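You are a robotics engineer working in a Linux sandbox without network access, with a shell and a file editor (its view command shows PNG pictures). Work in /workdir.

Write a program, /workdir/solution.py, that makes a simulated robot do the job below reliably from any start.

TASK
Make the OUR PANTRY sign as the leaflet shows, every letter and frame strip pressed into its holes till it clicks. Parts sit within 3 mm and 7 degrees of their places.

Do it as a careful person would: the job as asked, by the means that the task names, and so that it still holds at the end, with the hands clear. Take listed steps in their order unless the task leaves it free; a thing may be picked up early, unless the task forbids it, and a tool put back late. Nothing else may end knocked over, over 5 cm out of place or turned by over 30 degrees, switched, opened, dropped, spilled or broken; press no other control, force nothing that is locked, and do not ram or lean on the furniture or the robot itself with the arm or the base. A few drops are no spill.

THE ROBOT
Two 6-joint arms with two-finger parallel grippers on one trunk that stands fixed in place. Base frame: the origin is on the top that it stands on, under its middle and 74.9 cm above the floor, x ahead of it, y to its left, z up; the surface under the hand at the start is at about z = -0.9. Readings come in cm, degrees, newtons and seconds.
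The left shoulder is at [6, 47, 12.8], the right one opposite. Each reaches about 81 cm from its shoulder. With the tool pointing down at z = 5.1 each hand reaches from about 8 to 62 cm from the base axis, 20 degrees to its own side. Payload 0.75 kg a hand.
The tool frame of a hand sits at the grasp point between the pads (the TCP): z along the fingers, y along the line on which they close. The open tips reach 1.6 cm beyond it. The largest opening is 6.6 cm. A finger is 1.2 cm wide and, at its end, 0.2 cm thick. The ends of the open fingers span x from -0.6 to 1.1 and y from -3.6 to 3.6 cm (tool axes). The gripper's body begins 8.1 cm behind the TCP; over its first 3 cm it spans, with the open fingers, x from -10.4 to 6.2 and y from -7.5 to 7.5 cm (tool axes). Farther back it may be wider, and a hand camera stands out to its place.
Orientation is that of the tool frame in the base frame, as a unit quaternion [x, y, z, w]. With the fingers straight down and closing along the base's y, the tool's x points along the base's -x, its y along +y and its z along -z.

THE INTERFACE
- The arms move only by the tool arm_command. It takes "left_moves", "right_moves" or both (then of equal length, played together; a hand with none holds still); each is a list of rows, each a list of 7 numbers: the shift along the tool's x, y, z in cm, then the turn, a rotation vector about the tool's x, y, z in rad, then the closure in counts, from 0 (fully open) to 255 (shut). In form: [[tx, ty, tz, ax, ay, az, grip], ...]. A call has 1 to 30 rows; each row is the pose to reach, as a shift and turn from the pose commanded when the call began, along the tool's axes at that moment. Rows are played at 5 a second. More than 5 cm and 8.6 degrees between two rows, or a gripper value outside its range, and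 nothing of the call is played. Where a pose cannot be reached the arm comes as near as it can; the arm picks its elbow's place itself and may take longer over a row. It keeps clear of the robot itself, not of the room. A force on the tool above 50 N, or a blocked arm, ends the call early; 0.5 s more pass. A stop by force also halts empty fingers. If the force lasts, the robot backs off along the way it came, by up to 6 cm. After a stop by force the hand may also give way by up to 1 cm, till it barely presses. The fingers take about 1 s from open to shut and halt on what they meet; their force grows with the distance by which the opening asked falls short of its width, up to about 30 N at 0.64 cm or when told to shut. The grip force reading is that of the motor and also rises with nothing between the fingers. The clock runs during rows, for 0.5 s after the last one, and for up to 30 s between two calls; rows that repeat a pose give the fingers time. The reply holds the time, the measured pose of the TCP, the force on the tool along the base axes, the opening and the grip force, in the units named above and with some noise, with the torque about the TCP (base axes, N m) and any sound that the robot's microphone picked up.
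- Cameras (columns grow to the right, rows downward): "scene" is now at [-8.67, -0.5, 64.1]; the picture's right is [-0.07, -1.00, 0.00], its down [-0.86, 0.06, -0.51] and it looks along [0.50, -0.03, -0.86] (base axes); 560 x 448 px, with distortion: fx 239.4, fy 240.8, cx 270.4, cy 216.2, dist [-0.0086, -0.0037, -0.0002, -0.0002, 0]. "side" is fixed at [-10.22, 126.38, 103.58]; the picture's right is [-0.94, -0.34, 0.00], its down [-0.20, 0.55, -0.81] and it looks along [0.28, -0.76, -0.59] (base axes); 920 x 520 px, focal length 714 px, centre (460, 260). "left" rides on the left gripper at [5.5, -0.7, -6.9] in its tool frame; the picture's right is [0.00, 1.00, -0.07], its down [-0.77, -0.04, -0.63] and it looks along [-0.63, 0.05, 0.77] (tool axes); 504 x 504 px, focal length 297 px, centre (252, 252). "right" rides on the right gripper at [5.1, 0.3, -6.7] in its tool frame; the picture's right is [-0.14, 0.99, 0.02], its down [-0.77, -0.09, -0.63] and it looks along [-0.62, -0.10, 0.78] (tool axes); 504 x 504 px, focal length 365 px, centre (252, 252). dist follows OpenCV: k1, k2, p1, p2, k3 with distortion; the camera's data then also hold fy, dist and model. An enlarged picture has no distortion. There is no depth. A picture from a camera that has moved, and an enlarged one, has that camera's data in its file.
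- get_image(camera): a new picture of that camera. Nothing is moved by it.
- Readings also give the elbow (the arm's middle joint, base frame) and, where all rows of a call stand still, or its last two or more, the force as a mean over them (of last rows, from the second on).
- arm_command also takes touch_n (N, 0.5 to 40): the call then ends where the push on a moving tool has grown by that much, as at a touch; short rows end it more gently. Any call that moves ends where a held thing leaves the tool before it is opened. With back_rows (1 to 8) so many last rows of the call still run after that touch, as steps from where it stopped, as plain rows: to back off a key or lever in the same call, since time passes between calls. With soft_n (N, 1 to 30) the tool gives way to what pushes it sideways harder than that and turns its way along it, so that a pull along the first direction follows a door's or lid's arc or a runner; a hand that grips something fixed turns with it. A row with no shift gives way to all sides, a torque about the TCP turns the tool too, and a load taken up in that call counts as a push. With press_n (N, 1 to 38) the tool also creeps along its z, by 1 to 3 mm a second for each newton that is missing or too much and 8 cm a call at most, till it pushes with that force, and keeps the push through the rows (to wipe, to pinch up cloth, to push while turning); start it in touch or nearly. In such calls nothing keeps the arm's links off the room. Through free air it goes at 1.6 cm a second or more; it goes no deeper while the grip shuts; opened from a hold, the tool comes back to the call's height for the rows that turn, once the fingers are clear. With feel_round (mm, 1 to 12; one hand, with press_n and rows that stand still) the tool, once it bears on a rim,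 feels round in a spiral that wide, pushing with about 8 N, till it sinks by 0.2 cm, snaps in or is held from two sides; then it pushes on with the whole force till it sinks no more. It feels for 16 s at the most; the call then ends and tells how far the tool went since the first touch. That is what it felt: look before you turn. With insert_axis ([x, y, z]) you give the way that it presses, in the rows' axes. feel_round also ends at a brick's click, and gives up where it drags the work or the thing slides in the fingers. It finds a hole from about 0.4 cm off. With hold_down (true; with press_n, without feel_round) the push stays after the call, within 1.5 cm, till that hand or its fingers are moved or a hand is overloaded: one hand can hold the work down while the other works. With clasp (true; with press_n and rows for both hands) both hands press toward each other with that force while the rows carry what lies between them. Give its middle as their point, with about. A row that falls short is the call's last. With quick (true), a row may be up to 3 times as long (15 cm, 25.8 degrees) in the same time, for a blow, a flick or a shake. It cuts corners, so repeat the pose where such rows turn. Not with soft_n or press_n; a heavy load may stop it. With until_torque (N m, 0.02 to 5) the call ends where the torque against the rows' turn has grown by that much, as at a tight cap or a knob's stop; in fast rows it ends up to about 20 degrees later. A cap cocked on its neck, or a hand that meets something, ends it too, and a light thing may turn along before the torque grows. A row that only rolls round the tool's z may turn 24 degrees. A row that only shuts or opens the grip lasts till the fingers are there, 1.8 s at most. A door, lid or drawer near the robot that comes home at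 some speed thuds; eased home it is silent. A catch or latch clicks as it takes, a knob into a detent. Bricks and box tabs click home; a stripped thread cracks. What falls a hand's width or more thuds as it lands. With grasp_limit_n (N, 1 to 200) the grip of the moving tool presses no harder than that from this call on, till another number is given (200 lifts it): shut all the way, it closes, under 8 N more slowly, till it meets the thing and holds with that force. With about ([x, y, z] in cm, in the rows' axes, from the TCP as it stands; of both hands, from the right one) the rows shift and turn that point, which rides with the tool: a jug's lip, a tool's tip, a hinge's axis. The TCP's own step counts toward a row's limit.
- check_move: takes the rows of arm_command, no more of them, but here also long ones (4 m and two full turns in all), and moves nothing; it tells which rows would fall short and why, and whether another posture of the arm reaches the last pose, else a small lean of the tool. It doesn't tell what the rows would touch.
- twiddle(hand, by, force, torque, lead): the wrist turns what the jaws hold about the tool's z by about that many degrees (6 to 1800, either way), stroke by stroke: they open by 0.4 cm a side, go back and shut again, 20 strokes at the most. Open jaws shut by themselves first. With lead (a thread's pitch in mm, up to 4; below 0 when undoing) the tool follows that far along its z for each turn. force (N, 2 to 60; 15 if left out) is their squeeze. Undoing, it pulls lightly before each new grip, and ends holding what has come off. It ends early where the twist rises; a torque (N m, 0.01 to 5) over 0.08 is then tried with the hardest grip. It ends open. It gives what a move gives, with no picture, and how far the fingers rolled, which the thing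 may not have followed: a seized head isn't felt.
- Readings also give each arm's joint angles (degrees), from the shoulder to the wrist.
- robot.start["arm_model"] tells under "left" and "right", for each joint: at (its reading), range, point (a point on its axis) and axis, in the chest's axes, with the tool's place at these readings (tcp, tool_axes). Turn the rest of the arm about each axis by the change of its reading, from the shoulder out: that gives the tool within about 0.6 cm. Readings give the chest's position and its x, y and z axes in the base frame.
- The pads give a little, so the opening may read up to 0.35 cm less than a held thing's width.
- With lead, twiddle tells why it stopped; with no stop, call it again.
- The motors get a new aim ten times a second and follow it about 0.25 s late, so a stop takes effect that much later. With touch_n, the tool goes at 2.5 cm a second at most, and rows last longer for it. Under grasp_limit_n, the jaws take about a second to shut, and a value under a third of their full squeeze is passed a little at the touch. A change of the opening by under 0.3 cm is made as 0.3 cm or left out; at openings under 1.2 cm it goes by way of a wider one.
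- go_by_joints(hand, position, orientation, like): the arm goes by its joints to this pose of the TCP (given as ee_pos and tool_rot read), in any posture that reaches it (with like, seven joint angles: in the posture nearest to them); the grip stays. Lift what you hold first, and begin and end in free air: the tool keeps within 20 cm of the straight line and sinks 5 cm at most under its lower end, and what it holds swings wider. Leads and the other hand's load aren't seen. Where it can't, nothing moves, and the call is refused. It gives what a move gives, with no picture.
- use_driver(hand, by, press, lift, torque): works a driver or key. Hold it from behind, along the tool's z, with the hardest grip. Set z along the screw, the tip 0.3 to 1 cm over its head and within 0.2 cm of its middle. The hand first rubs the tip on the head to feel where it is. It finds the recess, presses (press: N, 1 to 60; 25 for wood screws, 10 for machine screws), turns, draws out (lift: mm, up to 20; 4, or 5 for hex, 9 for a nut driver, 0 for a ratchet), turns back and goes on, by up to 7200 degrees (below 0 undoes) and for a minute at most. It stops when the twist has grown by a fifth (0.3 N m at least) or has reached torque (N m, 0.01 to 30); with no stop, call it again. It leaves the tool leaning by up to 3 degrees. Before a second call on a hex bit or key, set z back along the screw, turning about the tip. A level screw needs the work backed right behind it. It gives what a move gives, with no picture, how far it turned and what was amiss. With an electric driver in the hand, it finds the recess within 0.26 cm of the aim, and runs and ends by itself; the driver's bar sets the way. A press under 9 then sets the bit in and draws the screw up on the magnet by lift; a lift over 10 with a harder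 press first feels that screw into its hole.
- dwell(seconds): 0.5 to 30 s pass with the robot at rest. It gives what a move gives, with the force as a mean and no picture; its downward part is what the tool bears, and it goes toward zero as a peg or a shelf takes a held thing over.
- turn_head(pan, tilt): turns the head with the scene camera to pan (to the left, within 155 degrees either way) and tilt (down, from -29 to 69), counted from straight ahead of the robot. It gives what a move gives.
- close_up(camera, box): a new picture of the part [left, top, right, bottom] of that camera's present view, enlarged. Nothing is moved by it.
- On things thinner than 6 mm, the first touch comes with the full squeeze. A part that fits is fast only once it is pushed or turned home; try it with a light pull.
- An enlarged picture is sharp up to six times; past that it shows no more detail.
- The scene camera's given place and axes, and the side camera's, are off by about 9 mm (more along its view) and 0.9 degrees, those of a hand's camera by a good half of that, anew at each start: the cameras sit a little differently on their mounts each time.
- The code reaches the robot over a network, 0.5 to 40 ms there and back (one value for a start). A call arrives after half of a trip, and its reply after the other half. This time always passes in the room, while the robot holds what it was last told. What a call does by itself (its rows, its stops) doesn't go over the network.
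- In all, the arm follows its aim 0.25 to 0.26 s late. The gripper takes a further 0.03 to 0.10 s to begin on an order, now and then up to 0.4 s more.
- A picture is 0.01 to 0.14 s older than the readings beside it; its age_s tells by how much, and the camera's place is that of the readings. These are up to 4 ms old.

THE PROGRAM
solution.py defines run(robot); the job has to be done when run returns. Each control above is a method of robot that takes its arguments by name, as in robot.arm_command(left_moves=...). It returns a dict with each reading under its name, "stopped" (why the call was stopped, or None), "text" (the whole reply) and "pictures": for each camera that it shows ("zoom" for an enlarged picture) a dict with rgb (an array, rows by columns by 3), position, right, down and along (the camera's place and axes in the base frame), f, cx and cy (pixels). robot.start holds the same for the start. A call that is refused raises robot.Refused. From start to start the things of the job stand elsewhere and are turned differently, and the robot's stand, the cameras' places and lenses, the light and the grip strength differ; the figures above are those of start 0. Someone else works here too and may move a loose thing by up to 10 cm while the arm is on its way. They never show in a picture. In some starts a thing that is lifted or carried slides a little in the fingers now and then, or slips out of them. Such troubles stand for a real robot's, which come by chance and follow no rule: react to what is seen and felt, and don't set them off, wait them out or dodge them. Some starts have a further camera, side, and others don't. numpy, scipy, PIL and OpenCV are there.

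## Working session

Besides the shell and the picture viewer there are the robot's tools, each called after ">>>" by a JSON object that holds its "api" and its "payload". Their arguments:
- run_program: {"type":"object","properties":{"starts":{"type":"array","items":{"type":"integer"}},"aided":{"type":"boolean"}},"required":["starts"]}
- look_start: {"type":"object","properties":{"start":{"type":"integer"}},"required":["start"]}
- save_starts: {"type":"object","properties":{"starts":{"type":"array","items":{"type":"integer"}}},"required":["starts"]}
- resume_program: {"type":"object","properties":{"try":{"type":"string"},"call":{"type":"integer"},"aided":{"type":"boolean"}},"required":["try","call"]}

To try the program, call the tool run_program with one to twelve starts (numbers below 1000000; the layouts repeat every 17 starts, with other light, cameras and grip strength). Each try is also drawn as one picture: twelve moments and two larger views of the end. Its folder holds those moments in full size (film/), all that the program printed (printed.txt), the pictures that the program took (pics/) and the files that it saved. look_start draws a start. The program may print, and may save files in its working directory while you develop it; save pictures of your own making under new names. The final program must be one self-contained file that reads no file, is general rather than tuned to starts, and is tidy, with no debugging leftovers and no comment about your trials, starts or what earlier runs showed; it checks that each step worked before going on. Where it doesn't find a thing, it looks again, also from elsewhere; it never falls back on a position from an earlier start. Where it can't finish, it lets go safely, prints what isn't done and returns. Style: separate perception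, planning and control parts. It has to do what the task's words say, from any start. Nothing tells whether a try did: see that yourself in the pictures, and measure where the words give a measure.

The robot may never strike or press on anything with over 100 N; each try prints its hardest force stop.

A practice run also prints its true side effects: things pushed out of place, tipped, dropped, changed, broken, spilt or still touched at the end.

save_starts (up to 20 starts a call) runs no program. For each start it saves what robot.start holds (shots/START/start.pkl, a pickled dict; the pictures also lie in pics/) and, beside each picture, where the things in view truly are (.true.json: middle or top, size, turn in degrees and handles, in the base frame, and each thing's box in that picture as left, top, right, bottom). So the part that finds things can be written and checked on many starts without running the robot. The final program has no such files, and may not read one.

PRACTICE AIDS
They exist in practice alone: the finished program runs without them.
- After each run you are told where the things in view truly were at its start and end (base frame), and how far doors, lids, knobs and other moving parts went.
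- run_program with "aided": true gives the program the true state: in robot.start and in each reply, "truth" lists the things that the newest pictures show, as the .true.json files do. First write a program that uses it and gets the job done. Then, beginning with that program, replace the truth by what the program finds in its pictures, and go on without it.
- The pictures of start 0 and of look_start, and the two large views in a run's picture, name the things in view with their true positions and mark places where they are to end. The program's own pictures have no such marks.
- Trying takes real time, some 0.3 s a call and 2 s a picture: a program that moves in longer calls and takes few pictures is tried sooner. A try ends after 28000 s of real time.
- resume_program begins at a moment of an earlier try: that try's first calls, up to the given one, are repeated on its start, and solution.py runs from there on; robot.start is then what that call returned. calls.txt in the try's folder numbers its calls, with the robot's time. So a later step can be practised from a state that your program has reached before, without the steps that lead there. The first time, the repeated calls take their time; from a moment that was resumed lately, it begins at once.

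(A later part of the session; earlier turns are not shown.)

```bash
cd /workdir; cat > solution.py <<'EOF'
import numpy as np, pickle
def proj(p,X):
    d=np.array(X)-p['position']; return np.array([p['cx']+p['f']*(d@p['right'])/(d@p['along']),p['cy']+p['f']*(d@p['down'])/(d@p['along'])]).T
def run(robot):
    s=robot.start
    print([m for m in dir(robot) if not m.startswith('_')])
    q=[0,1,0,0]
    r=robot.go_by_joints(hand='left',position=[25,50,25],orientation=q); print(r['text'], list(r.keys()), list(r['pictures']))
    r=robot.go_by_joints(hand='right',position=[25,-55,25],orientation=q)
    r=robot.get_image(camera='scene'); print(r['text'])
    tr={t['name']:t for t in r['truth']+s['truth']}
    for t in tr.values():
        if t['name'] in('pantry sign leaflet','sign board','letter board','frame board','short frame strip'):
            a=np.radians(t['yaw']); Rz=np.array([[np.cos(a),-np.sin(a),0],[np.sin(a),np.cos(a),0],[0,0,1]])
            c=np.array([[i,j,k] for i in(-.5,.5) for j in (-.5,.5) for k in (-.5,.5)])*t['size']@Rz.T+t['centre']
            uv=proj(s['pictures']['scene'],c); b=[int(v) for v in (*(uv.min(0)-6),*(uv.max(0)+6))]
            r=robot.close_up(camera='scene',box=b); print(t['name'],r['text'])
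            p=r['pictures']['zoom']; print({k:(v.shape if k=='rgb' else v) for k,v in p.items()})
            if 'leaflet' in t['name']:
                mx=(b[0]+b[2])//2; my=(b[1]+b[3])//2
                for bb in ([b[0],b[1],mx+3,my+3],[mx-3,b[1],b[2],my+3],[b[0],my-3,mx+3,b[3]],[mx-3,my-3,b[2],b[3]]):
                    robot.close_up(camera='scene',box=bb)
    r=robot.arm_command(left_moves=[[0,0,1,0,0,0,0]]); print(r['text'],list(r.keys()),list(r['pictures']))
    r=robot.check_move(left_moves=[[0,0,1,0,0,0,0],[-80,0,0,0,0,0,0]]); print(r['text'],list(r.keys()))
    r=robot.dwell(seconds=0.5); print(r['text'],list(r.keys()))
    print('.'*3000)
EOF
```

```text
(no output)
```

>>> {"api": "run_program", "payload": {"starts": [9], "aided": true}}

```text
start 9: the program ran to its end; ended at 6 s after 15 calls; force stops 0; side effects: none; picture: runs/003_start9/film.png
truly, at the start (base frame, cm): sign board middle [27.6, -2.0, -0.2], turned 172.0 degrees; o-shaped letter middle [32.7, 26.9, 0.8], turned 82.0 degrees; u-shaped letter middle [26.1, 33.2, 0.8], turned -98.0 degrees; r-shaped letter middle [40.0, 25.7, 0.8], turned -98.0 degrees; p-shaped letter middle [33.4, 32.2, 0.8], turned -99.0 degrees; a-shaped letter middle [24.5, 22.6, 0.8], turned -98.0 degrees; n-shaped letter middle [40.8, 31.0, 0.8], turned 81.0 degrees; t-shaped letter middle [31.9, 21.6, 0.8], turned -98.0 degrees; r-shaped letter middle [25.3, 27.9, 0.8], turned -98.0 degrees; y-shaped letter middle [39.3, 20.5, 0.8], turned -98.0 degrees; long frame strip middle [39.5, -32.4, 1.0], turned 180.0 degrees; long frame strip middle [39.5, -40.5, 1.0], turned 180.0 degrees; short frame strip middle [39.5, -36.5, 1.0], turned 90.0 degrees; short frame strip middle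 [41.8, -22.4, 0.0], turned -93.0 degrees; letter board middle [32.7, 26.9, -0.1], turned -98.0 degrees; pantry sign leaflet middle [62.7, 1.5, 12.5], turned -91.0 degrees
truly, at the end (base frame, cm): sign board middle [27.6, -2.0, -0.2], turned 172.0 degrees; o-shaped letter middle [32.7, 26.9, 0.8], turned 82.0 degrees; u-shaped letter middle [26.1, 33.2, 0.8], turned -98.0 degrees; r-shaped letter middle [40.0, 25.7, 0.8], turned -98.0 degrees; p-shaped letter middle [33.4, 32.2, 0.8], turned -99.0 degrees; a-shaped letter middle [24.5, 22.6, 0.8], turned -98.0 degrees; n-shaped letter middle [40.8, 31.0, 0.8], turned 81.0 degrees; t-shaped letter middle [31.9, 21.6, 0.8], turned -98.0 degrees; r-shaped letter middle [25.3, 27.9, 0.8], turned -98.0 degrees; y-shaped letter middle [39.3, 20.5, 0.8], turned -98.0 degrees; long frame strip middle [39.5, -32.4, 1.0], turned 180.0 degrees; long frame strip middle [39.5, -40.5, 1.0], turned 180.0 degrees; short frame strip middle [39.5, -36.5, 1.0], turned 90.0 degrees; short frame strip middle [41.8, -22.4, 0.0], turned -93.0 degrees; frame board middle [39.5, -38.5, -0.1], turned -90.0 degrees; letter board middle [32.7, 26.9, -0.1], turned -98.0 degrees
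................................................................................................................................................................................................................................................................................................................................................................................................................................................................................................................................................................................................................................................................................................................................................................................................................................................................................................................................................................................................................................................................................................................................................................................................................................................................................................................................................................................................................................................................................................................................................................................................................................................................................................................................................................................................................................................................................................................................................................................................................................................................................................................................................................................................................................................................................................................................................................................................................................................................................................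...................................................................................................
```

```bash
cd /workdir; ls runs/003_start9 runs/003_start9/pics runs/003_start9/film; cut -c1-900 runs/003_start9/printed.txt | grep -v '^\.\.\.' | head -120; cat runs/003_start9/calls.txt
```

```text
runs/003_start9:
calls.txt
film
film.png
pics
printed.txt
solution.py

runs/003_start9/film:
00_0s.png
01_0s.png
02_0s.png
03_4s.png
04_4s.png
05_4s.png
06_4s.png
07_4s.png
08_4s.png
09_6s.png
10_6s.png
11_6s.png

runs/003_start9/pics:
000_left.json
000_left.png
000_right.json
000_right.png
000_scene.json
000_scene.png
000_side.json
000_side.png
003_scene.json
003_scene.png
004_zoom.json
004_zoom.png
005_zoom.json
005_zoom.png
006_zoom.json
006_zoom.png
007_zoom.json
007_zoom.png
008_zoom.json
008_zoom.png
009_zoom.json
009_zoom.png
010_zoom.json
010_zoom.png
011_zoom.json
011_zoom.png
012_zoom.json
012_zoom.png
['Refused', 'start']
t: 1.9
left_ee_pos: [25.1, 49.95, 24.8]
left_tool_rot: [0.001, 1.0, -0.003, -0.007]
left_force: [3.3, -0.1, 3.4]
left_moment: [-0.09, 0.1, 0.02]
left_finger_gap: 6.59
left_finger_force: 0.0
left_joint angles: [-9.0, -30.8, 0.0, 114.7, 0.2, 96.9, -9.1]
left_elbow: [-4.1, 45.4, 41.6]
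right_ee_pos: [34.31, -8.21, 23.34]
right_tool_rot: [-0.002, 1.0, -0.008, -0.006]
right_force: [-3.2, -4.3, -2.3]
right_moment: [0.09, -0.11, 0.0]
right_finger_gap: 6.59
right_finger_force: 0.1
right_joint angles: [53.9, 27.5, 0.0, 49.6, 0.1, 104.0, 53.6]
right_elbow: [17.29, -31.49, 36.6]
chest position: [-0.01, 0.0, 12.8]
chest axes: [[1.0, 0.0, 0.0], [0.0, 1.0, 0.0], [0.0, 0.0, 1.0]]
head pan, tilt: [-2.3, 58.4] ['stopped', 'text', 't', 'left_ee_pos', 'left_tool_rot', 'left_force', 'left_moment', 'left_finger_gap', 'left_finger_force', 'left_joint angles', 'left_elbow', 'right_ee_pos', 'right_tool_rot', 'right_force', 'right_moment', 'right_finger_gap', 'right_finger_force', 'right_joint angles', 'right_elbow', 'chest position', 'chest axes', 'head pan, tilt', 'truth', 'pictures'] []
taken
sign board 3.51 times; it has an f, cx and cy of its own
{'position': array([-8.49, -0.29, 64.27]), 'right': array([-0.0398, -0.9992,  0.    ]), 'down': array([-0.8506,  0.0339, -0.5247]), 'along': array([ 0.5243, -0.0209, -0.8513]), 'f': 982.0, 'cx': 293.6, 'cy': 160.8, 'age_s': 0.106, 'rgb': (445, 560, 3)}
short frame strip 7.30 times; it has an f, cx and cy of its own
{'position': array([-8.49, -0.29, 64.27]), 'right': array([-0.0398, -0.9992,  0.    ]), 'down': array([-0.8506,  0.0338, -0.5247]), 'along': array([ 0.5243, -0.0209, -0.8513]), 'f': 2042.0, 'cx': -221.9, 'cy': 466.4, 'age_s': 0.123, 'rgb': (445, 560, 3)}
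frame board 4.07 times; it has an f, cx and cy of its own
{'position': array([-8.49, -0.29, 64.27]), 'right': array([-0.0398, -0.9992,  0.    ]), 'down': array([-0.8506,  0.0338, -0.5247]), 'along': array([ 0.5243, -0.0209, -0.8513]), 'f': 1139.0, 'cx': -252.5, 'cy': 322.6, 'age_s': 0.13, 'rgb': (445, 560, 3)}
letter board 4.94 times; it has an f, cx and cy of its own
{'position': array([-8.49, -0.29, 64.27]), 'right': array([-0.0397, -0.9992,  0.    ]), 'down': array([-0.8506,  0.0338, -0.5247]), 'along': array([ 0.5243, -0.0209, -0.8513]), 'f': 1381.8, 'cx': 826.8, 'cy': 217.4, 'age_s': 0.113, 'rgb': (445, 560, 3)}
pantry sign leaflet 2.89 times; it has an f, cx and cy of its own
{'position': array([-8.49, -0.29, 64.27]), 'right': array([-0.0397, -0.9992,  0.    ]), 'down': array([-0.8506,  0.0338, -0.5247]), 'along': array([ 0.5243, -0.0209, -0.8513]), 'f': 807.1, 'cx': 337.3, 'cy': 568.2, 'age_s': 0.13, 'rgb': (445, 560, 3)}
t: 5.4
left_ee_pos: [25.0, 49.94, 23.85]
left_tool_rot: [0.001, 1.0, -0.003, -0.007]
left_force: [4.1, 0.9, 2.5]
left_moment: [-0.03, 0.12, 0.0]
left_finger_gap: 6.59
left_finger_force: 0.1
left_joint angles: [-9.0, -31.1, 0.0, 116.8, 0.2, 95.1, -9.1]
left_elbow: [-4.3, 45.4, 41.59]
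right_ee_pos: [25.16, -54.94, 24.77]
right_tool_rot: [-0.002, 1.0, 0.005, -0.007]
right_force: [3.4, -1.0, 3.0]
right_moment: [0.03, 0.1, -0.04]
right_finger_gap: 6.59
right_finger_force: 0.1
right_joint angles: [-22.6, -28.0, 0.0, 112.9, 0.1, 96.0, -22.8]
right_elbow: [-2.12, -43.6, 42.09]
left joints allow a turn about the tool's z of: [160.0, -180.0]
chest position: [-0.01, 0.0, 12.8]
chest axes: [[1.0, 0.0, 0.0], [0.0, 1.0, 0.0], [0.0, 0.0, 1.0]]
head pan, tilt: [-2.3, 58.4] ['stopped', 'text', 't', 'left_ee_pos', 'left_tool_rot', 'left_force', 'left_moment', 'left_finger_gap', 'left_finger_force', 'left_joint angles', 'left_elbow', 'right_ee_pos', 'right_tool_rot', 'right_force', 'right_moment', 'right_finger_gap', 'right_finger_force', 'right_joint angles', 'right_elbow', "left joints allow a turn about the tool's z of", 'chest position', 'chest axes', 'head pan, tilt', 'truth', 'pictures'] []
left hand would fall short: row 2 (row 2: the arm is stretched; short by 46.8 cm and 0.0 degrees; no clear posture reaches the last pose from here) ['stopped', 'text', 'left hand would fall short', 'truth', 'pictures']
t: 6.5
left_ee_pos: [24.99, 49.94, 23.84]
left_tool_rot: [0.001, 1.0, -0.003, -0.007]
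left_force: [1.9, 0.1, 2.5]
left_mean force: [3.35, 0.7, 3.21]
left_moment: [-0.06, 0.14, 0.04]
left_finger_gap: 6.59
left_finger_force: 0.1
left_joint angles: [-9.0, -31.1, 0.0, 116.8, 0.2, 95.1, -9.1]
left_elbow: [-4.3, 45.4, 41.59]
right_ee_pos: [25.16, -54.94, 24.77]
right_tool_rot: [-0.002, 1.0, 0.005, -0.007]
right_force: [2.7, -0.9, 2.6]
right_mean force: [3.41, -0.85, 2.91]
right_moment: [0.09, 0.13, 0.0]
right_finger_gap: 6.59
right_finger_force: 0.1
right_joint angles: [-22.6, -28.0, 0.0, 112.9, 0.1, 96.0, -22.8]
right_elbow: [-2.12, -43.6, 42.09]
chest position: [-0.01, 0.0, 12.8]
chest axes: [[1.0, 0.0, 0.0], [0.0, 1.0, 0.0], [0.0, 0.0, 1.0]]
head pan, tilt: [-2.3, 58.4] ['stopped', 'text', 't', 'left_ee_pos', 'left_tool_rot', 'left_force', 'left_mean force', 'left_moment', 'left_finger_gap', 'left_finger_force', 'left_joint angles', 'left_elbow', 'right_ee_pos', 'right_tool_rot', 'right_force', 'right_mean force', 'right_moment', 'right_finger_gap', 'right_finger_force', 'right_joint angles', 'right_elbow', 'chest position', 'chest axes', 'head pan, tilt', 'truth', 'pictures']
1 1.9 s go_by_joints
2 4.2 s go_by_joints
3 4.2 s get_image
4 4.3 s close_up
5 4.3 s close_up
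6 4.3 s close_up
7 4.4 s close_up
8 4.5 s close_up
9 4.5 s close_up
10 4.5 s close_up
11 4.6 s close_up
12 4.6 s close_up
13 5.4 s arm_command
14 5.4 s check_move
15 6.5 s dwell
```

```bash
cd /workdir; cat > dev/mont.py <<'EOF'
import sys,cv2,numpy as np
def mont(files,out,cols=3,scale=1.0):
    ims=[cv2.imread(f) if isinstance(f,str) else f for f in files]
    h=max(i.shape[0] for i in ims); w=max(i.shape[1] for i in ims)
    rows=(len(ims)+cols-1)//cols
    M=np.zeros((rows*h,cols*w,3),np.uint8)
    for k,i in enumerate(ims):
        if i.ndim==2: i=cv2.cvtColor(i,cv2.COLOR_GRAY2BGR)
        M[k//cols*h:k//cols*h+i.shape[0],k%cols*w:k%cols*w+i.shape[1]]=i
    if scale!=1: M=cv2.resize(M,None,fx=scale,fy=scale,interpolation=cv2.INTER_AREA)
    cv2.imwrite(out,M)
if __name__=='__main__':
    mont(sys.argv[4:],sys.argv[1],int(sys.argv[2]),float(sys.argv[3]))
EOF
P=runs/003_start9/pics; python3 dev/mont.py dev/a.jpg 2 1 $P/009_zoom.png $P/010_zoom.png $P/011_zoom.png $P/012_zoom.png;  python3 dev/mont.py dev/b.jpg 2 1 $P/004_zoom.png $P/005_zoom.png $P/006_zoom.png $P/007_zoom.png
```

```text
(no output)
```

View /workdir/dev/a.jpg

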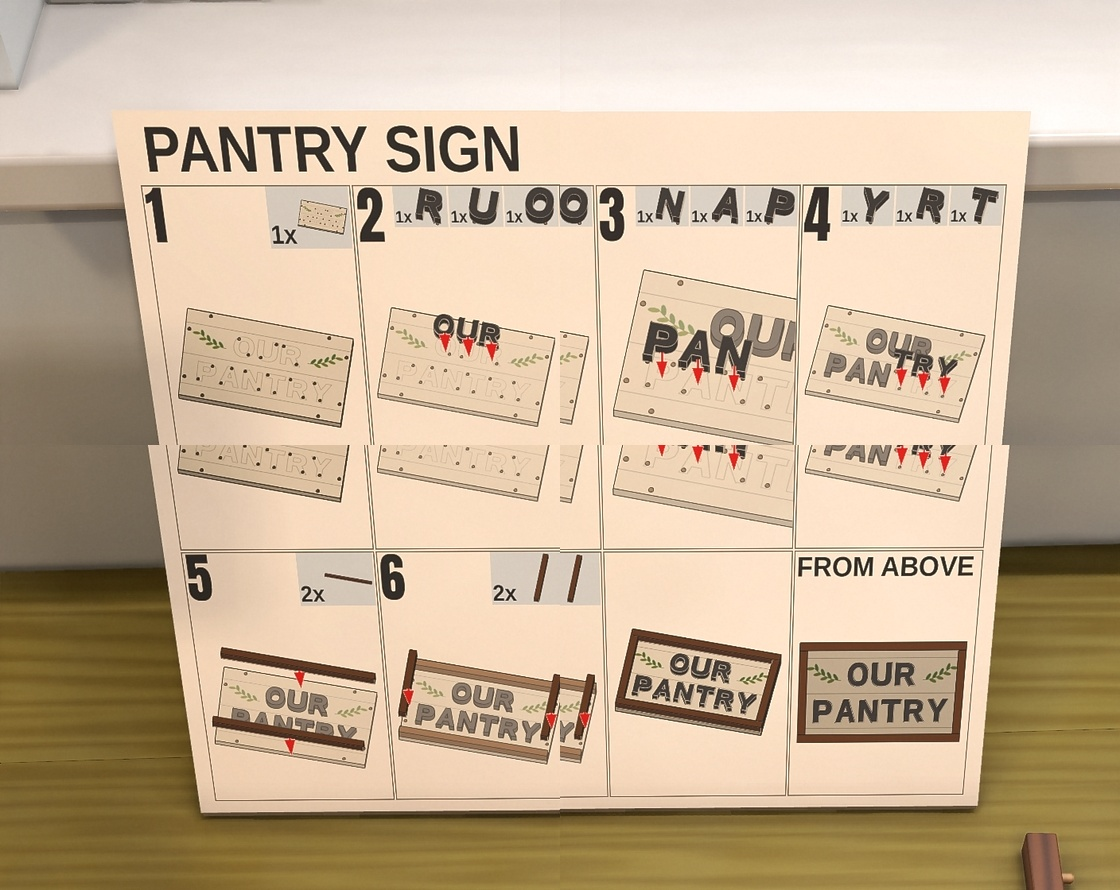

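View /workdir/dev/b.jpg

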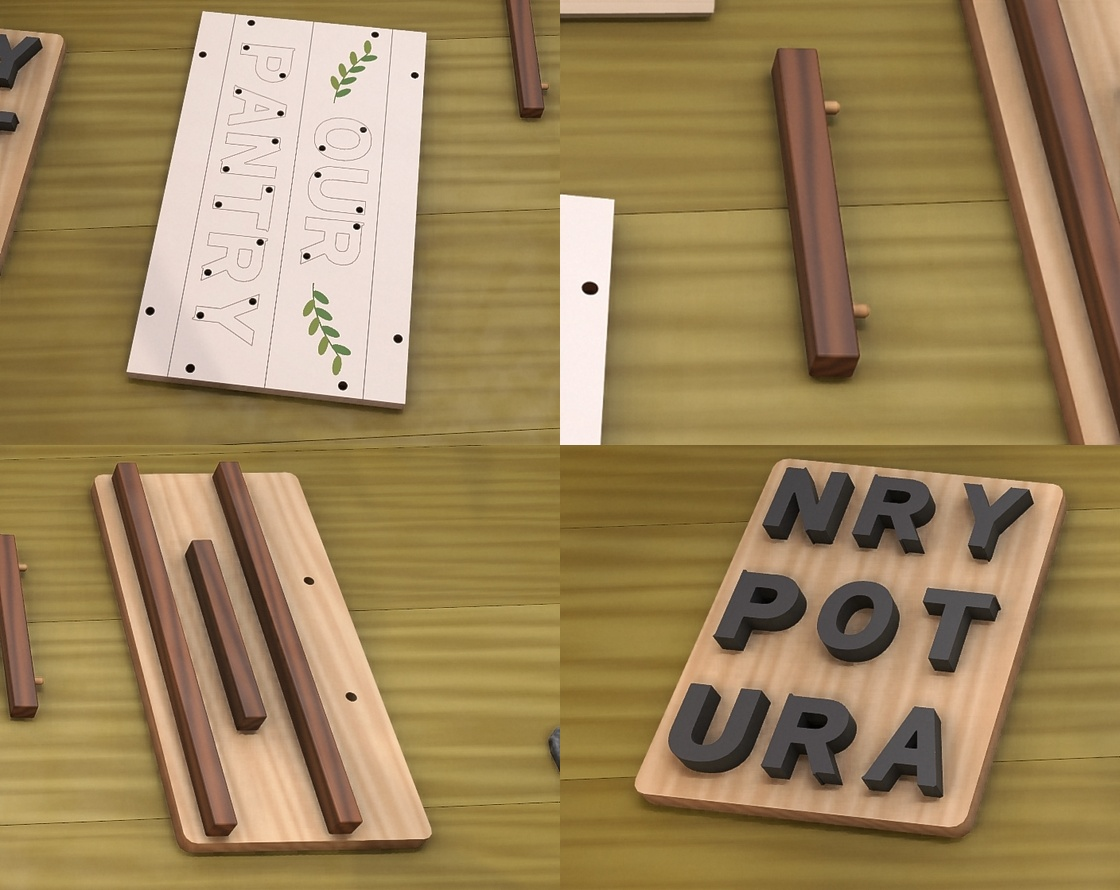

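```bash
cd /workdir; cat > dev/rec.py <<'EOF'

# ---- development recorder ----
import pickle as _pk, builtins as _bi, traceback as _tb
class _Rec:
    def __init__(s, robot):
        s._r=robot; s.start=robot.start; s.Refused=robot.Refused; s.n=0; s.log=[('start',{},s._strip(robot.start))]
    def _strip(s,r):
        d={k:v for k,v in r.items() if k!='pictures'}
        d['pictures']={c:{k:v for k,v in p.items() if k!='rgb'} for c,p in r.get('pictures',{}).items()}
        return d
    def __getattr__(s,name):
        f=getattr(s._r,name)
        def g(**kw):
            try: r=f(**kw)
            except s.Refused as e:
                s.n+=1; s.log.append((name,kw,{'refused':str(e),'pictures':{}})); print('REFUSED',name,e); raise
            s.n+=1; s.log.append((name,kw,s._strip(r)))
            return r
        return g
_REC=[None]; _OUT=[None]
def print(*a,**k):
    if _OUT[0] is None: return _bi.print(*a,**k)
    _bi.print('[%d]'%_REC[0].n,*a,file=_OUT[0],flush=True)
_run=run
def run(robot):
    np.set_printoptions(precision=2,suppress=True,linewidth=200)
    _REC[0]=rec=_Rec(robot); _OUT[0]=open('log.txt','w')
    try: _run(rec)
    except Exception:
        print(_tb.format_exc()); _bi.print(_tb.format_exc()[-600:])
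    finally: _pk.dump(rec.log,open('log.pkl','wb'))
EOF
cat > dev/base0.py <<'EOF'
import numpy as np, cv2
from scipy.spatial.transform import Rotation as Rot
def pose(R=None,t=(0,0,0)):
    T=np.eye(4); T[:3,3]=t
    if R is not None: T[:3,:3]=R
    return T
def rv(v): return Rot.from_rotvec(v).as_matrix()
def rx(d): return rv([np.radians(d),0,0])
def ry(d): return rv([0,np.radians(d),0])
def rz(d): return rv([0,0,np.radians(d)])
inv=np.linalg.inv
DOWN=np.diag([-1.,1,-1])
def campose(p):
    u,_,v=np.linalg.svd(np.c_[p['right'],p['down'],p['along']]); return pose(u@v,p['position'])
def reading(r,h): return pose(Rot.from_quat(r[h+'_tool_rot']).as_matrix(),r[h+'_ee_pos'])
class A:
    def __init__(s,robot,h):
        s.r=robot; s.h=h; s.cmd=reading(robot.start,h); s.grip=0
        s.mount=inv(s.cmd)@campose(robot.start['pictures'][h])
    def jump(s,T):
        r=s.r.go_by_joints(hand=s.h,position=T[:3,3].tolist(),orientation=Rot.from_matrix(T[:3,:3]).as_quat().tolist()); s.cmd=T.copy(); return r
    def to(s,T,hold=1,step=3,**kw):
        D=inv(s.cmd)@T; w=Rot.from_matrix(D[:3,:3]).as_rotvec(); t=D[:3,3]
        n=max(1,int(np.ceil(max(np.linalg.norm(t)/step,np.degrees(np.linalg.norm(w))/8))))
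        rows=[[*(t*k/n),*(w*k/n),s.grip] for k in list(range(1,n+1))+[n]*hold]
        r=s.r.arm_command(**{s.h+'_moves':[[float(x) for x in q] for q in rows]},**kw); s.cmd=T.copy()
        if r['stopped']: print('stopped',r['stopped'])
        return r
EOF
cat > dev/e1.py <<'EOF'
def run(robot):
    tr={t['name']:t for t in robot.start['truth']}
    L=A(robot,'left'); Rr=A(robot,'right')
    B=np.array(tr['sign board']['centre']); LB=np.array(tr['letter board']['centre'])
    rng=np.random.default_rng(0)
    L.jump(pose(DOWN,[25,50,25])); Rr.jump(pose(DOWN,[25,-55,25]))
    robot.get_image(camera='scene')
    robot.close_up(camera='scene',box=[226,170,320,245]); robot.close_up(camera='scene',box=[226,220,320,295])
    for a,sg in ((L,1),(Rr,-1)):
        a.jump(pose(rz(-60*sg)@DOWN,B+[0,3*sg,14]))
        for k in range(22):
            R=rz(-60*sg+rng.uniform(-80,80))@DOWN@ry(rng.uniform(-12,18))@rx(rng.uniform(-12,12))
            R=rx(-8*sg)@R
            a.to(pose(R,B+[rng.uniform(-8,6),sg*rng.uniform(0,7),rng.uniform(6,15)]),hold=2)
            robot.get_image(camera=a.h)
        a.to(pose(rz(-60*sg)@DOWN,B+[0,3*sg,14]))
        a.to(pose(rz(-8)@DOWN,B+[-5,0,4]),hold=2)
        for g in (0,60,120,180,230,255,0):
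            a.grip=g; a.to(a.cmd,hold=4); robot.get_image(camera=a.h)
            if g in (120,255): robot.close_up(camera=a.h,box=[152,120,352,320])
        a.to(pose(DOWN,B+[-5,0,16]))
        if sg==1:
            # camera straight down over the sign and the letters
            C=pose(rz(-90)@np.array([[0,1,0],[1,0,0],[0,0,-1.]]))
            for dx in (-9,0,9):
                C[:3,3]=B+[dx,-dx*.14+1,21]
                C2=C@pose(rx(-12)); C2[1,3]+=4
                a.to(C2@inv(a.mount),hold=2); robot.get_image(camera=a.h)
            a.to(pose(DOWN,LB+[0,0,16]))
            for t in robot.start['truth']:
                if 'shaped' in t['name']:
                    a.to(pose(rz(-8)@DOWN@ry(15),np.array(t['centre'])+[-2,0,5.5]),hold=2); robot.get_image(camera=a.h)
        a.to(pose(DOWN,a.cmd[:3,3]+[0,0,8]))
        a.jump(pose(DOWN,[25,52*sg,25]))
EOF
cat dev/base0.py dev/e1.py dev/rec.py > solution.py
```

```text
(no output)
```

>>> {"api": "run_program", "payload": {"starts": [9], "aided": true}}

```text
start 9: the program ran to its end; ended at 204 s after 162 calls; force stops 0; side effects: none; picture: runs/004_start9/film.png
truly, at the start (base frame, cm): sign board middle [27.6, -2.0, -0.2], turned 172.0 degrees; o-shaped letter middle [32.7, 26.9, 0.8], turned 82.0 degrees; u-shaped letter middle [26.1, 33.2, 0.8], turned -98.0 degrees; r-shaped letter middle [40.0, 25.7, 0.8], turned -98.0 degrees; p-shaped letter middle [33.4, 32.2, 0.8], turned -99.0 degrees; a-shaped letter middle [24.5, 22.6, 0.8], turned -98.0 degrees; n-shaped letter middle [40.8, 31.0, 0.8], turned 81.0 degrees; t-shaped letter middle [31.9, 21.6, 0.8], turned -98.0 degrees; r-shaped letter middle [25.3, 27.9, 0.8], turned -98.0 degrees; y-shaped letter middle [39.3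, 20.5, 0.8], turned -98.0 degrees; long frame strip middle [39.5, -32.4, 1.0], turned 180.0 degrees; long frame strip middle [39.5, -40.5, 1.0], turned 180.0 degrees; short frame strip middle [39.5, -36.5, 1.0], turned 90.0 degrees; short frame strip middle [41.8, -22.4, 0.0], turned -93.0 degrees; letter board middle [32.7, 26.9, -0.1], turned -98.0 degrees; pantry sign leaflet middle [62.7, 1.5, 12.5], turned -91.0 degrees
truly, at the end (base frame, cm): sign board middle [31.0, -7.9, -0.2], turned 171.0 degrees; o-shaped letter middle [32.7, 26.9, 0.8], turned 82.0 degrees; u-shaped letter middle [26.1, 33.2, 0.8], turned -98.0 degrees; r-shaped letter middle [40.0, 25.7, 0.8], turned -98.0 degrees; p-shaped letter middle [33.4, 32.2, 0.8], turned -99.0 degrees; a-shaped letter middle [24.5, 22.6, 0.8], turned -98.0 degrees; n-shaped letter middle [40.8, 31.0, 0.8], turned 81.0 degrees; t-shaped letter middle [31.9, 21.6, 0.8], turned -98.0 degrees; r-shaped letter middle [25.3, 27.9, 0.8], turned -98.0 degrees; y-shaped letter middle [39.3, 20.5, 0.8], turned -98.0 degrees; long frame strip middle [39.5, -32.4, 1.0], turned 180.0 degrees; long frame strip middle [39.5, -40.5, 1.0], turned 180.0 degrees; short frame strip middle [39.5, -36.5, 1.0], turned 90.0 degrees; short frame strip middle [41.8, -22.4, 0.0], turned -93.0 degrees; frame board middle [39.5, -38.5, -0.1], turned -90.0 degrees; letter board middle [32.7, 26.9, -0.1], turned -98.0 degrees
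```

```bash
cd /workdir; ls runs/004_start9; cat runs/004_start9/log.txt; python3 -c "
import pickle
L=pickle.load(open('runs/004_start9/log.pkl','rb'))
last=None
for i,(n,kw,r) in enumerate(L):
    for t in r.get('truth') or []:
        if t['name']=='sign board' and t['centre']!=last:
            last=t['centre']; print(i,n,last,[ (L[j][2].get('left_ee_pos'),L[j][2].get('right_ee_pos'),L[j][2].get('left_force')) for j in (i-2,i-1,i) if j>=0])
"; ls runs/004_start9/pics | grep png | tr '\n' ' '
```

```text
calls.txt
film
film.png
log.pkl
log.txt
pics
printed.txt
solution.py
0 start [27.6, -2.0, -0.2] [([31.37, 16.25, 25.18], [34.33, -8.21, 23.34], [-0.3, 0.3, -0.7])]
9 arm_command [31.0, -7.8, -0.2] [([19.71, 3.71, 12.59], [25.13, -54.98, 24.79], [1.8, -7.7, 1.5]), (None, None, None), ([32.54, 4.19, 4.96], [25.13, -54.98, 24.79], [-3.9, 6.6, 0.1])]
10 get_image [31.0, -7.9, -0.2] [(None, None, None), ([32.54, 4.19, 4.96], [25.13, -54.98, 24.79], [-3.9, 6.6, 0.1]), (None, None, None)]
000_left.png 000_right.png 000_scene.png 000_side.png 003_scene.png 004_zoom.png 005_zoom.png 008_left.png 011_left.png 013_left.png 016_left.png 018_left.png 020_left.png 023_left.png 025_left.png 027_left.png 030_left.png 032_left.png 035_left.png 037_left.png 040_left.png 042_left.png 045_left.png 047_left.png 050_left.png 052_left.png 055_left.png 057_left.png 060_left.png 065_left.png 067_left.png 069_left.png 070_zoom.png 073_left.png 075_left.png 077_left.png 078_zoom.png 081_left.png 085_left.png 087_left.png 089_left.png 093_left.png 095_left.png 098_left.png 100_left.png 102_left.png 105_left.png 107_left.png 109_left.png 112_left.png 118_right.png 120_right.png 122_right.png 125_right.png 127_right.png 130_right.png 132_right.png 134_right.png 136_right.png 139_right.png 141_right.png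 143_right.png 146_right.png 148_right.png 150_right.png 153_right.png 155_right.png 157_right.png 160_right.png 162_right.png 164_right.png 166_right.png 171_right.png 173_right.png 175_right.png 176_zoom.png 179_right.png 181_right.png 183_right.png 184_zoom.png 186_right.png 
```

```bash
cd /workdir; head -14 runs/004_start9/calls.txt; P=runs/004_start9/pics; python3 dev/mont.py dev/a.jpg 3 1 $P/065_left.png $P/069_left.png $P/077_left.png $P/078_zoom.png $P/087_left.png $P/093_left.png $P/098_left.png $P/175_right.png $P/183_right.png
```

```text
1 1.9 s go_by_joints
2 4.2 s go_by_joints
3 4.2 s get_image
4 4.3 s close_up
5 4.3 s close_up
6 6.5 s go_by_joints
7 8.3 s arm_command
8 8.3 s get_image
9 10.5 s arm_command
10 10.5 s get_image
11 12.7 s arm_command
12 12.7 s get_image
13 16.1 s arm_command
14 16.1 s get_image
```

View /workdir/dev/a.jpg

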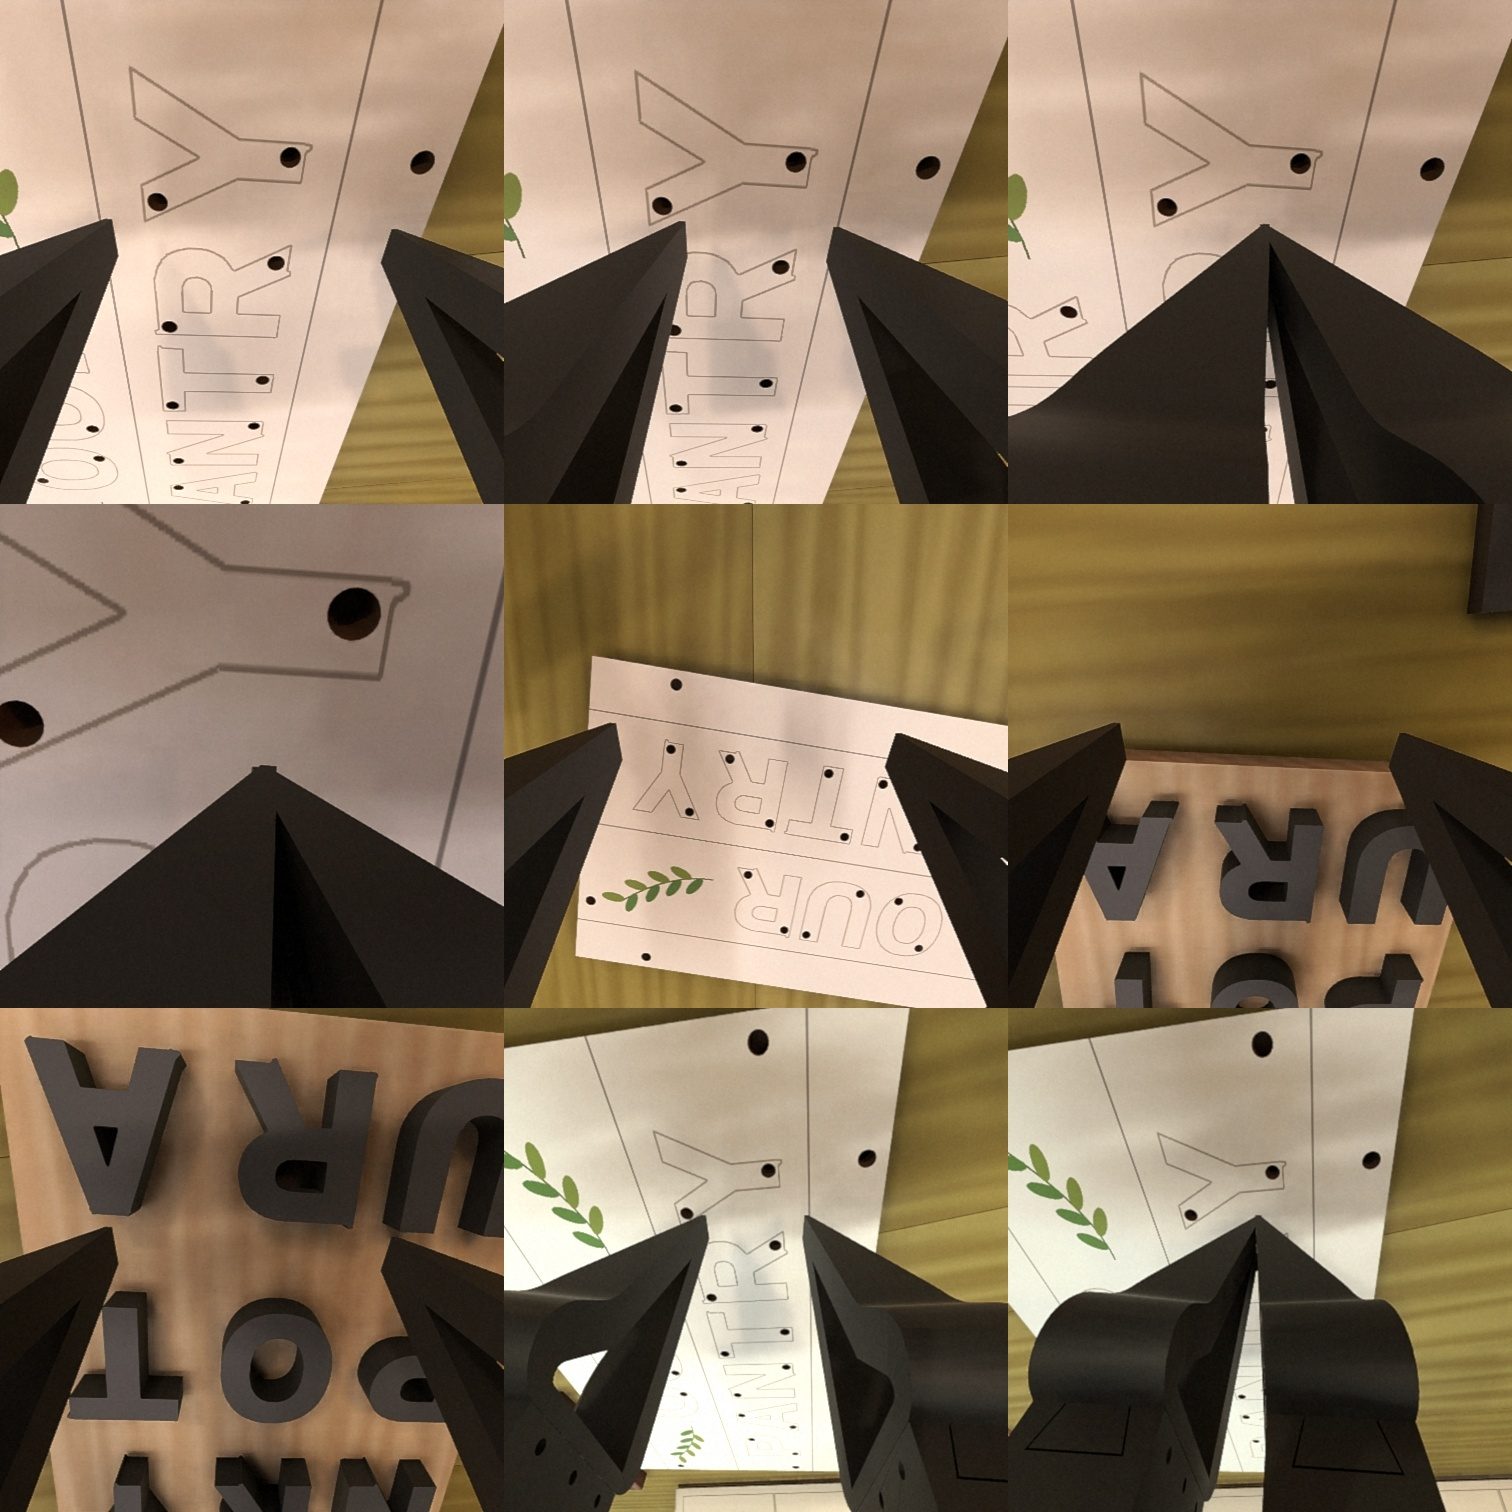

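```bash
cd /workdir; cat > dev/util.py <<'EOF'
import pickle,glob,cv2,numpy as np,sys,os
np.set_printoptions(precision=3,suppress=True,linewidth=200)
def rundir(n):
    return glob.glob('/workdir/runs/%03d_*'%int(n))[0]
def load(n,images=True):
    """returns log with rgb restored"""
    d=rundir(n); L=pickle.load(open(d+'/log.pkl','rb'))
    files=sorted(glob.glob(d+'/pics/*.png'),key=lambda f:int(os.path.basename(f).split('_')[0]))
    first=[f for f in files if os.path.basename(f).startswith('000_')]; files=[f for f in files if f not in first]
    need=sum(len(r['pictures']) for _,_,r in L[1:]); files=files[len(files)-need:]
    k=0
    for i,(name,kw,r) in enumerate(L):
        for c,p in r['pictures'].items():
            if i==0: f=d+'/pics/000_%s.png'%c
            else: f=files[k]; k+=1
            p['file']=f; p['call']=i; p['camera']=kw.get('camera',c)
            if images and os.path.exists(f): p['rgb']=cv2.imread(f)[:,:,::-1].copy()
    return L
def pic(L,i):
    p=list(L[i][2]['pictures'].values())[0]
    if 'rgb' not in p: p['rgb']=cv2.imread(p['file'])[:,:,::-1].copy()
    return p
EOF
cat > dev/m1.py <<'EOF'
from util import *
from base0 import *
import json
from scipy import ndimage as ni
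from scipy.optimize import least_squares
im=cv2.imread('/workdir/runs/003_start9/pics/004_zoom.png')
g=im.mean(2)
H=cv2.getPerspectiveTransform(np.float32([[203,11.5],[426,32],[405,404],[127,372]]),np.float32([[-16.8,-10],[-16.8,10],[16.8,10],[16.8,-10]]))
n,lab,st,cen=cv2.connectedComponentsWithStats((im.max(2)<80).astype(np.uint8))
P=cv2.perspectiveTransform(cen[None],H)[0]
ok=(abs(P[:,0])<16.5)&(abs(P[:,1])<9.7)&(st[:,4]>6)&(st[:,4]<200)
P=P[ok]; 
o=np.lexsort((P[:,0],np.where((abs(P[:,1])>8)|(abs(P[:,0])>15),2,P[:,1]<0)))
print(len(P)); print(P[o].round(2).tolist()); np.save('holes0.npy',P[o])
EOF
cd dev; python3 m1.py; python3 -c "import cv2,scipy,numpy;print(cv2.__version__,scipy.__version__,numpy.__version__)"; fc-list | head
```

```text
26
[[-5.9, 5.23], [-3.7, 2.01], [-1.17, 1.93], [1.65, 5.53], [3.13, 5.45], [6.14, 1.82], [-13.25, -5.6], [-10.63, -2.1], [-8.55, -5.61], [-6.73, -1.78], [-3.93, -1.89], [-0.82, -5.51], [0.68, -1.8], [2.46, -5.6], [5.38, -1.89], [8.38, -5.51], [10.34, -1.81], [11.87, -5.51], [-16.08, -5.55], [-16.02, 5.5], [-12.07, -9.29], [-11.99, 9.21], [11.97, -9.29], [11.99, 9.19], [15.97, -5.56], [15.97, 5.48]]
4.12.0 1.16.1 2.3.5bash: fc-list: command not found
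```

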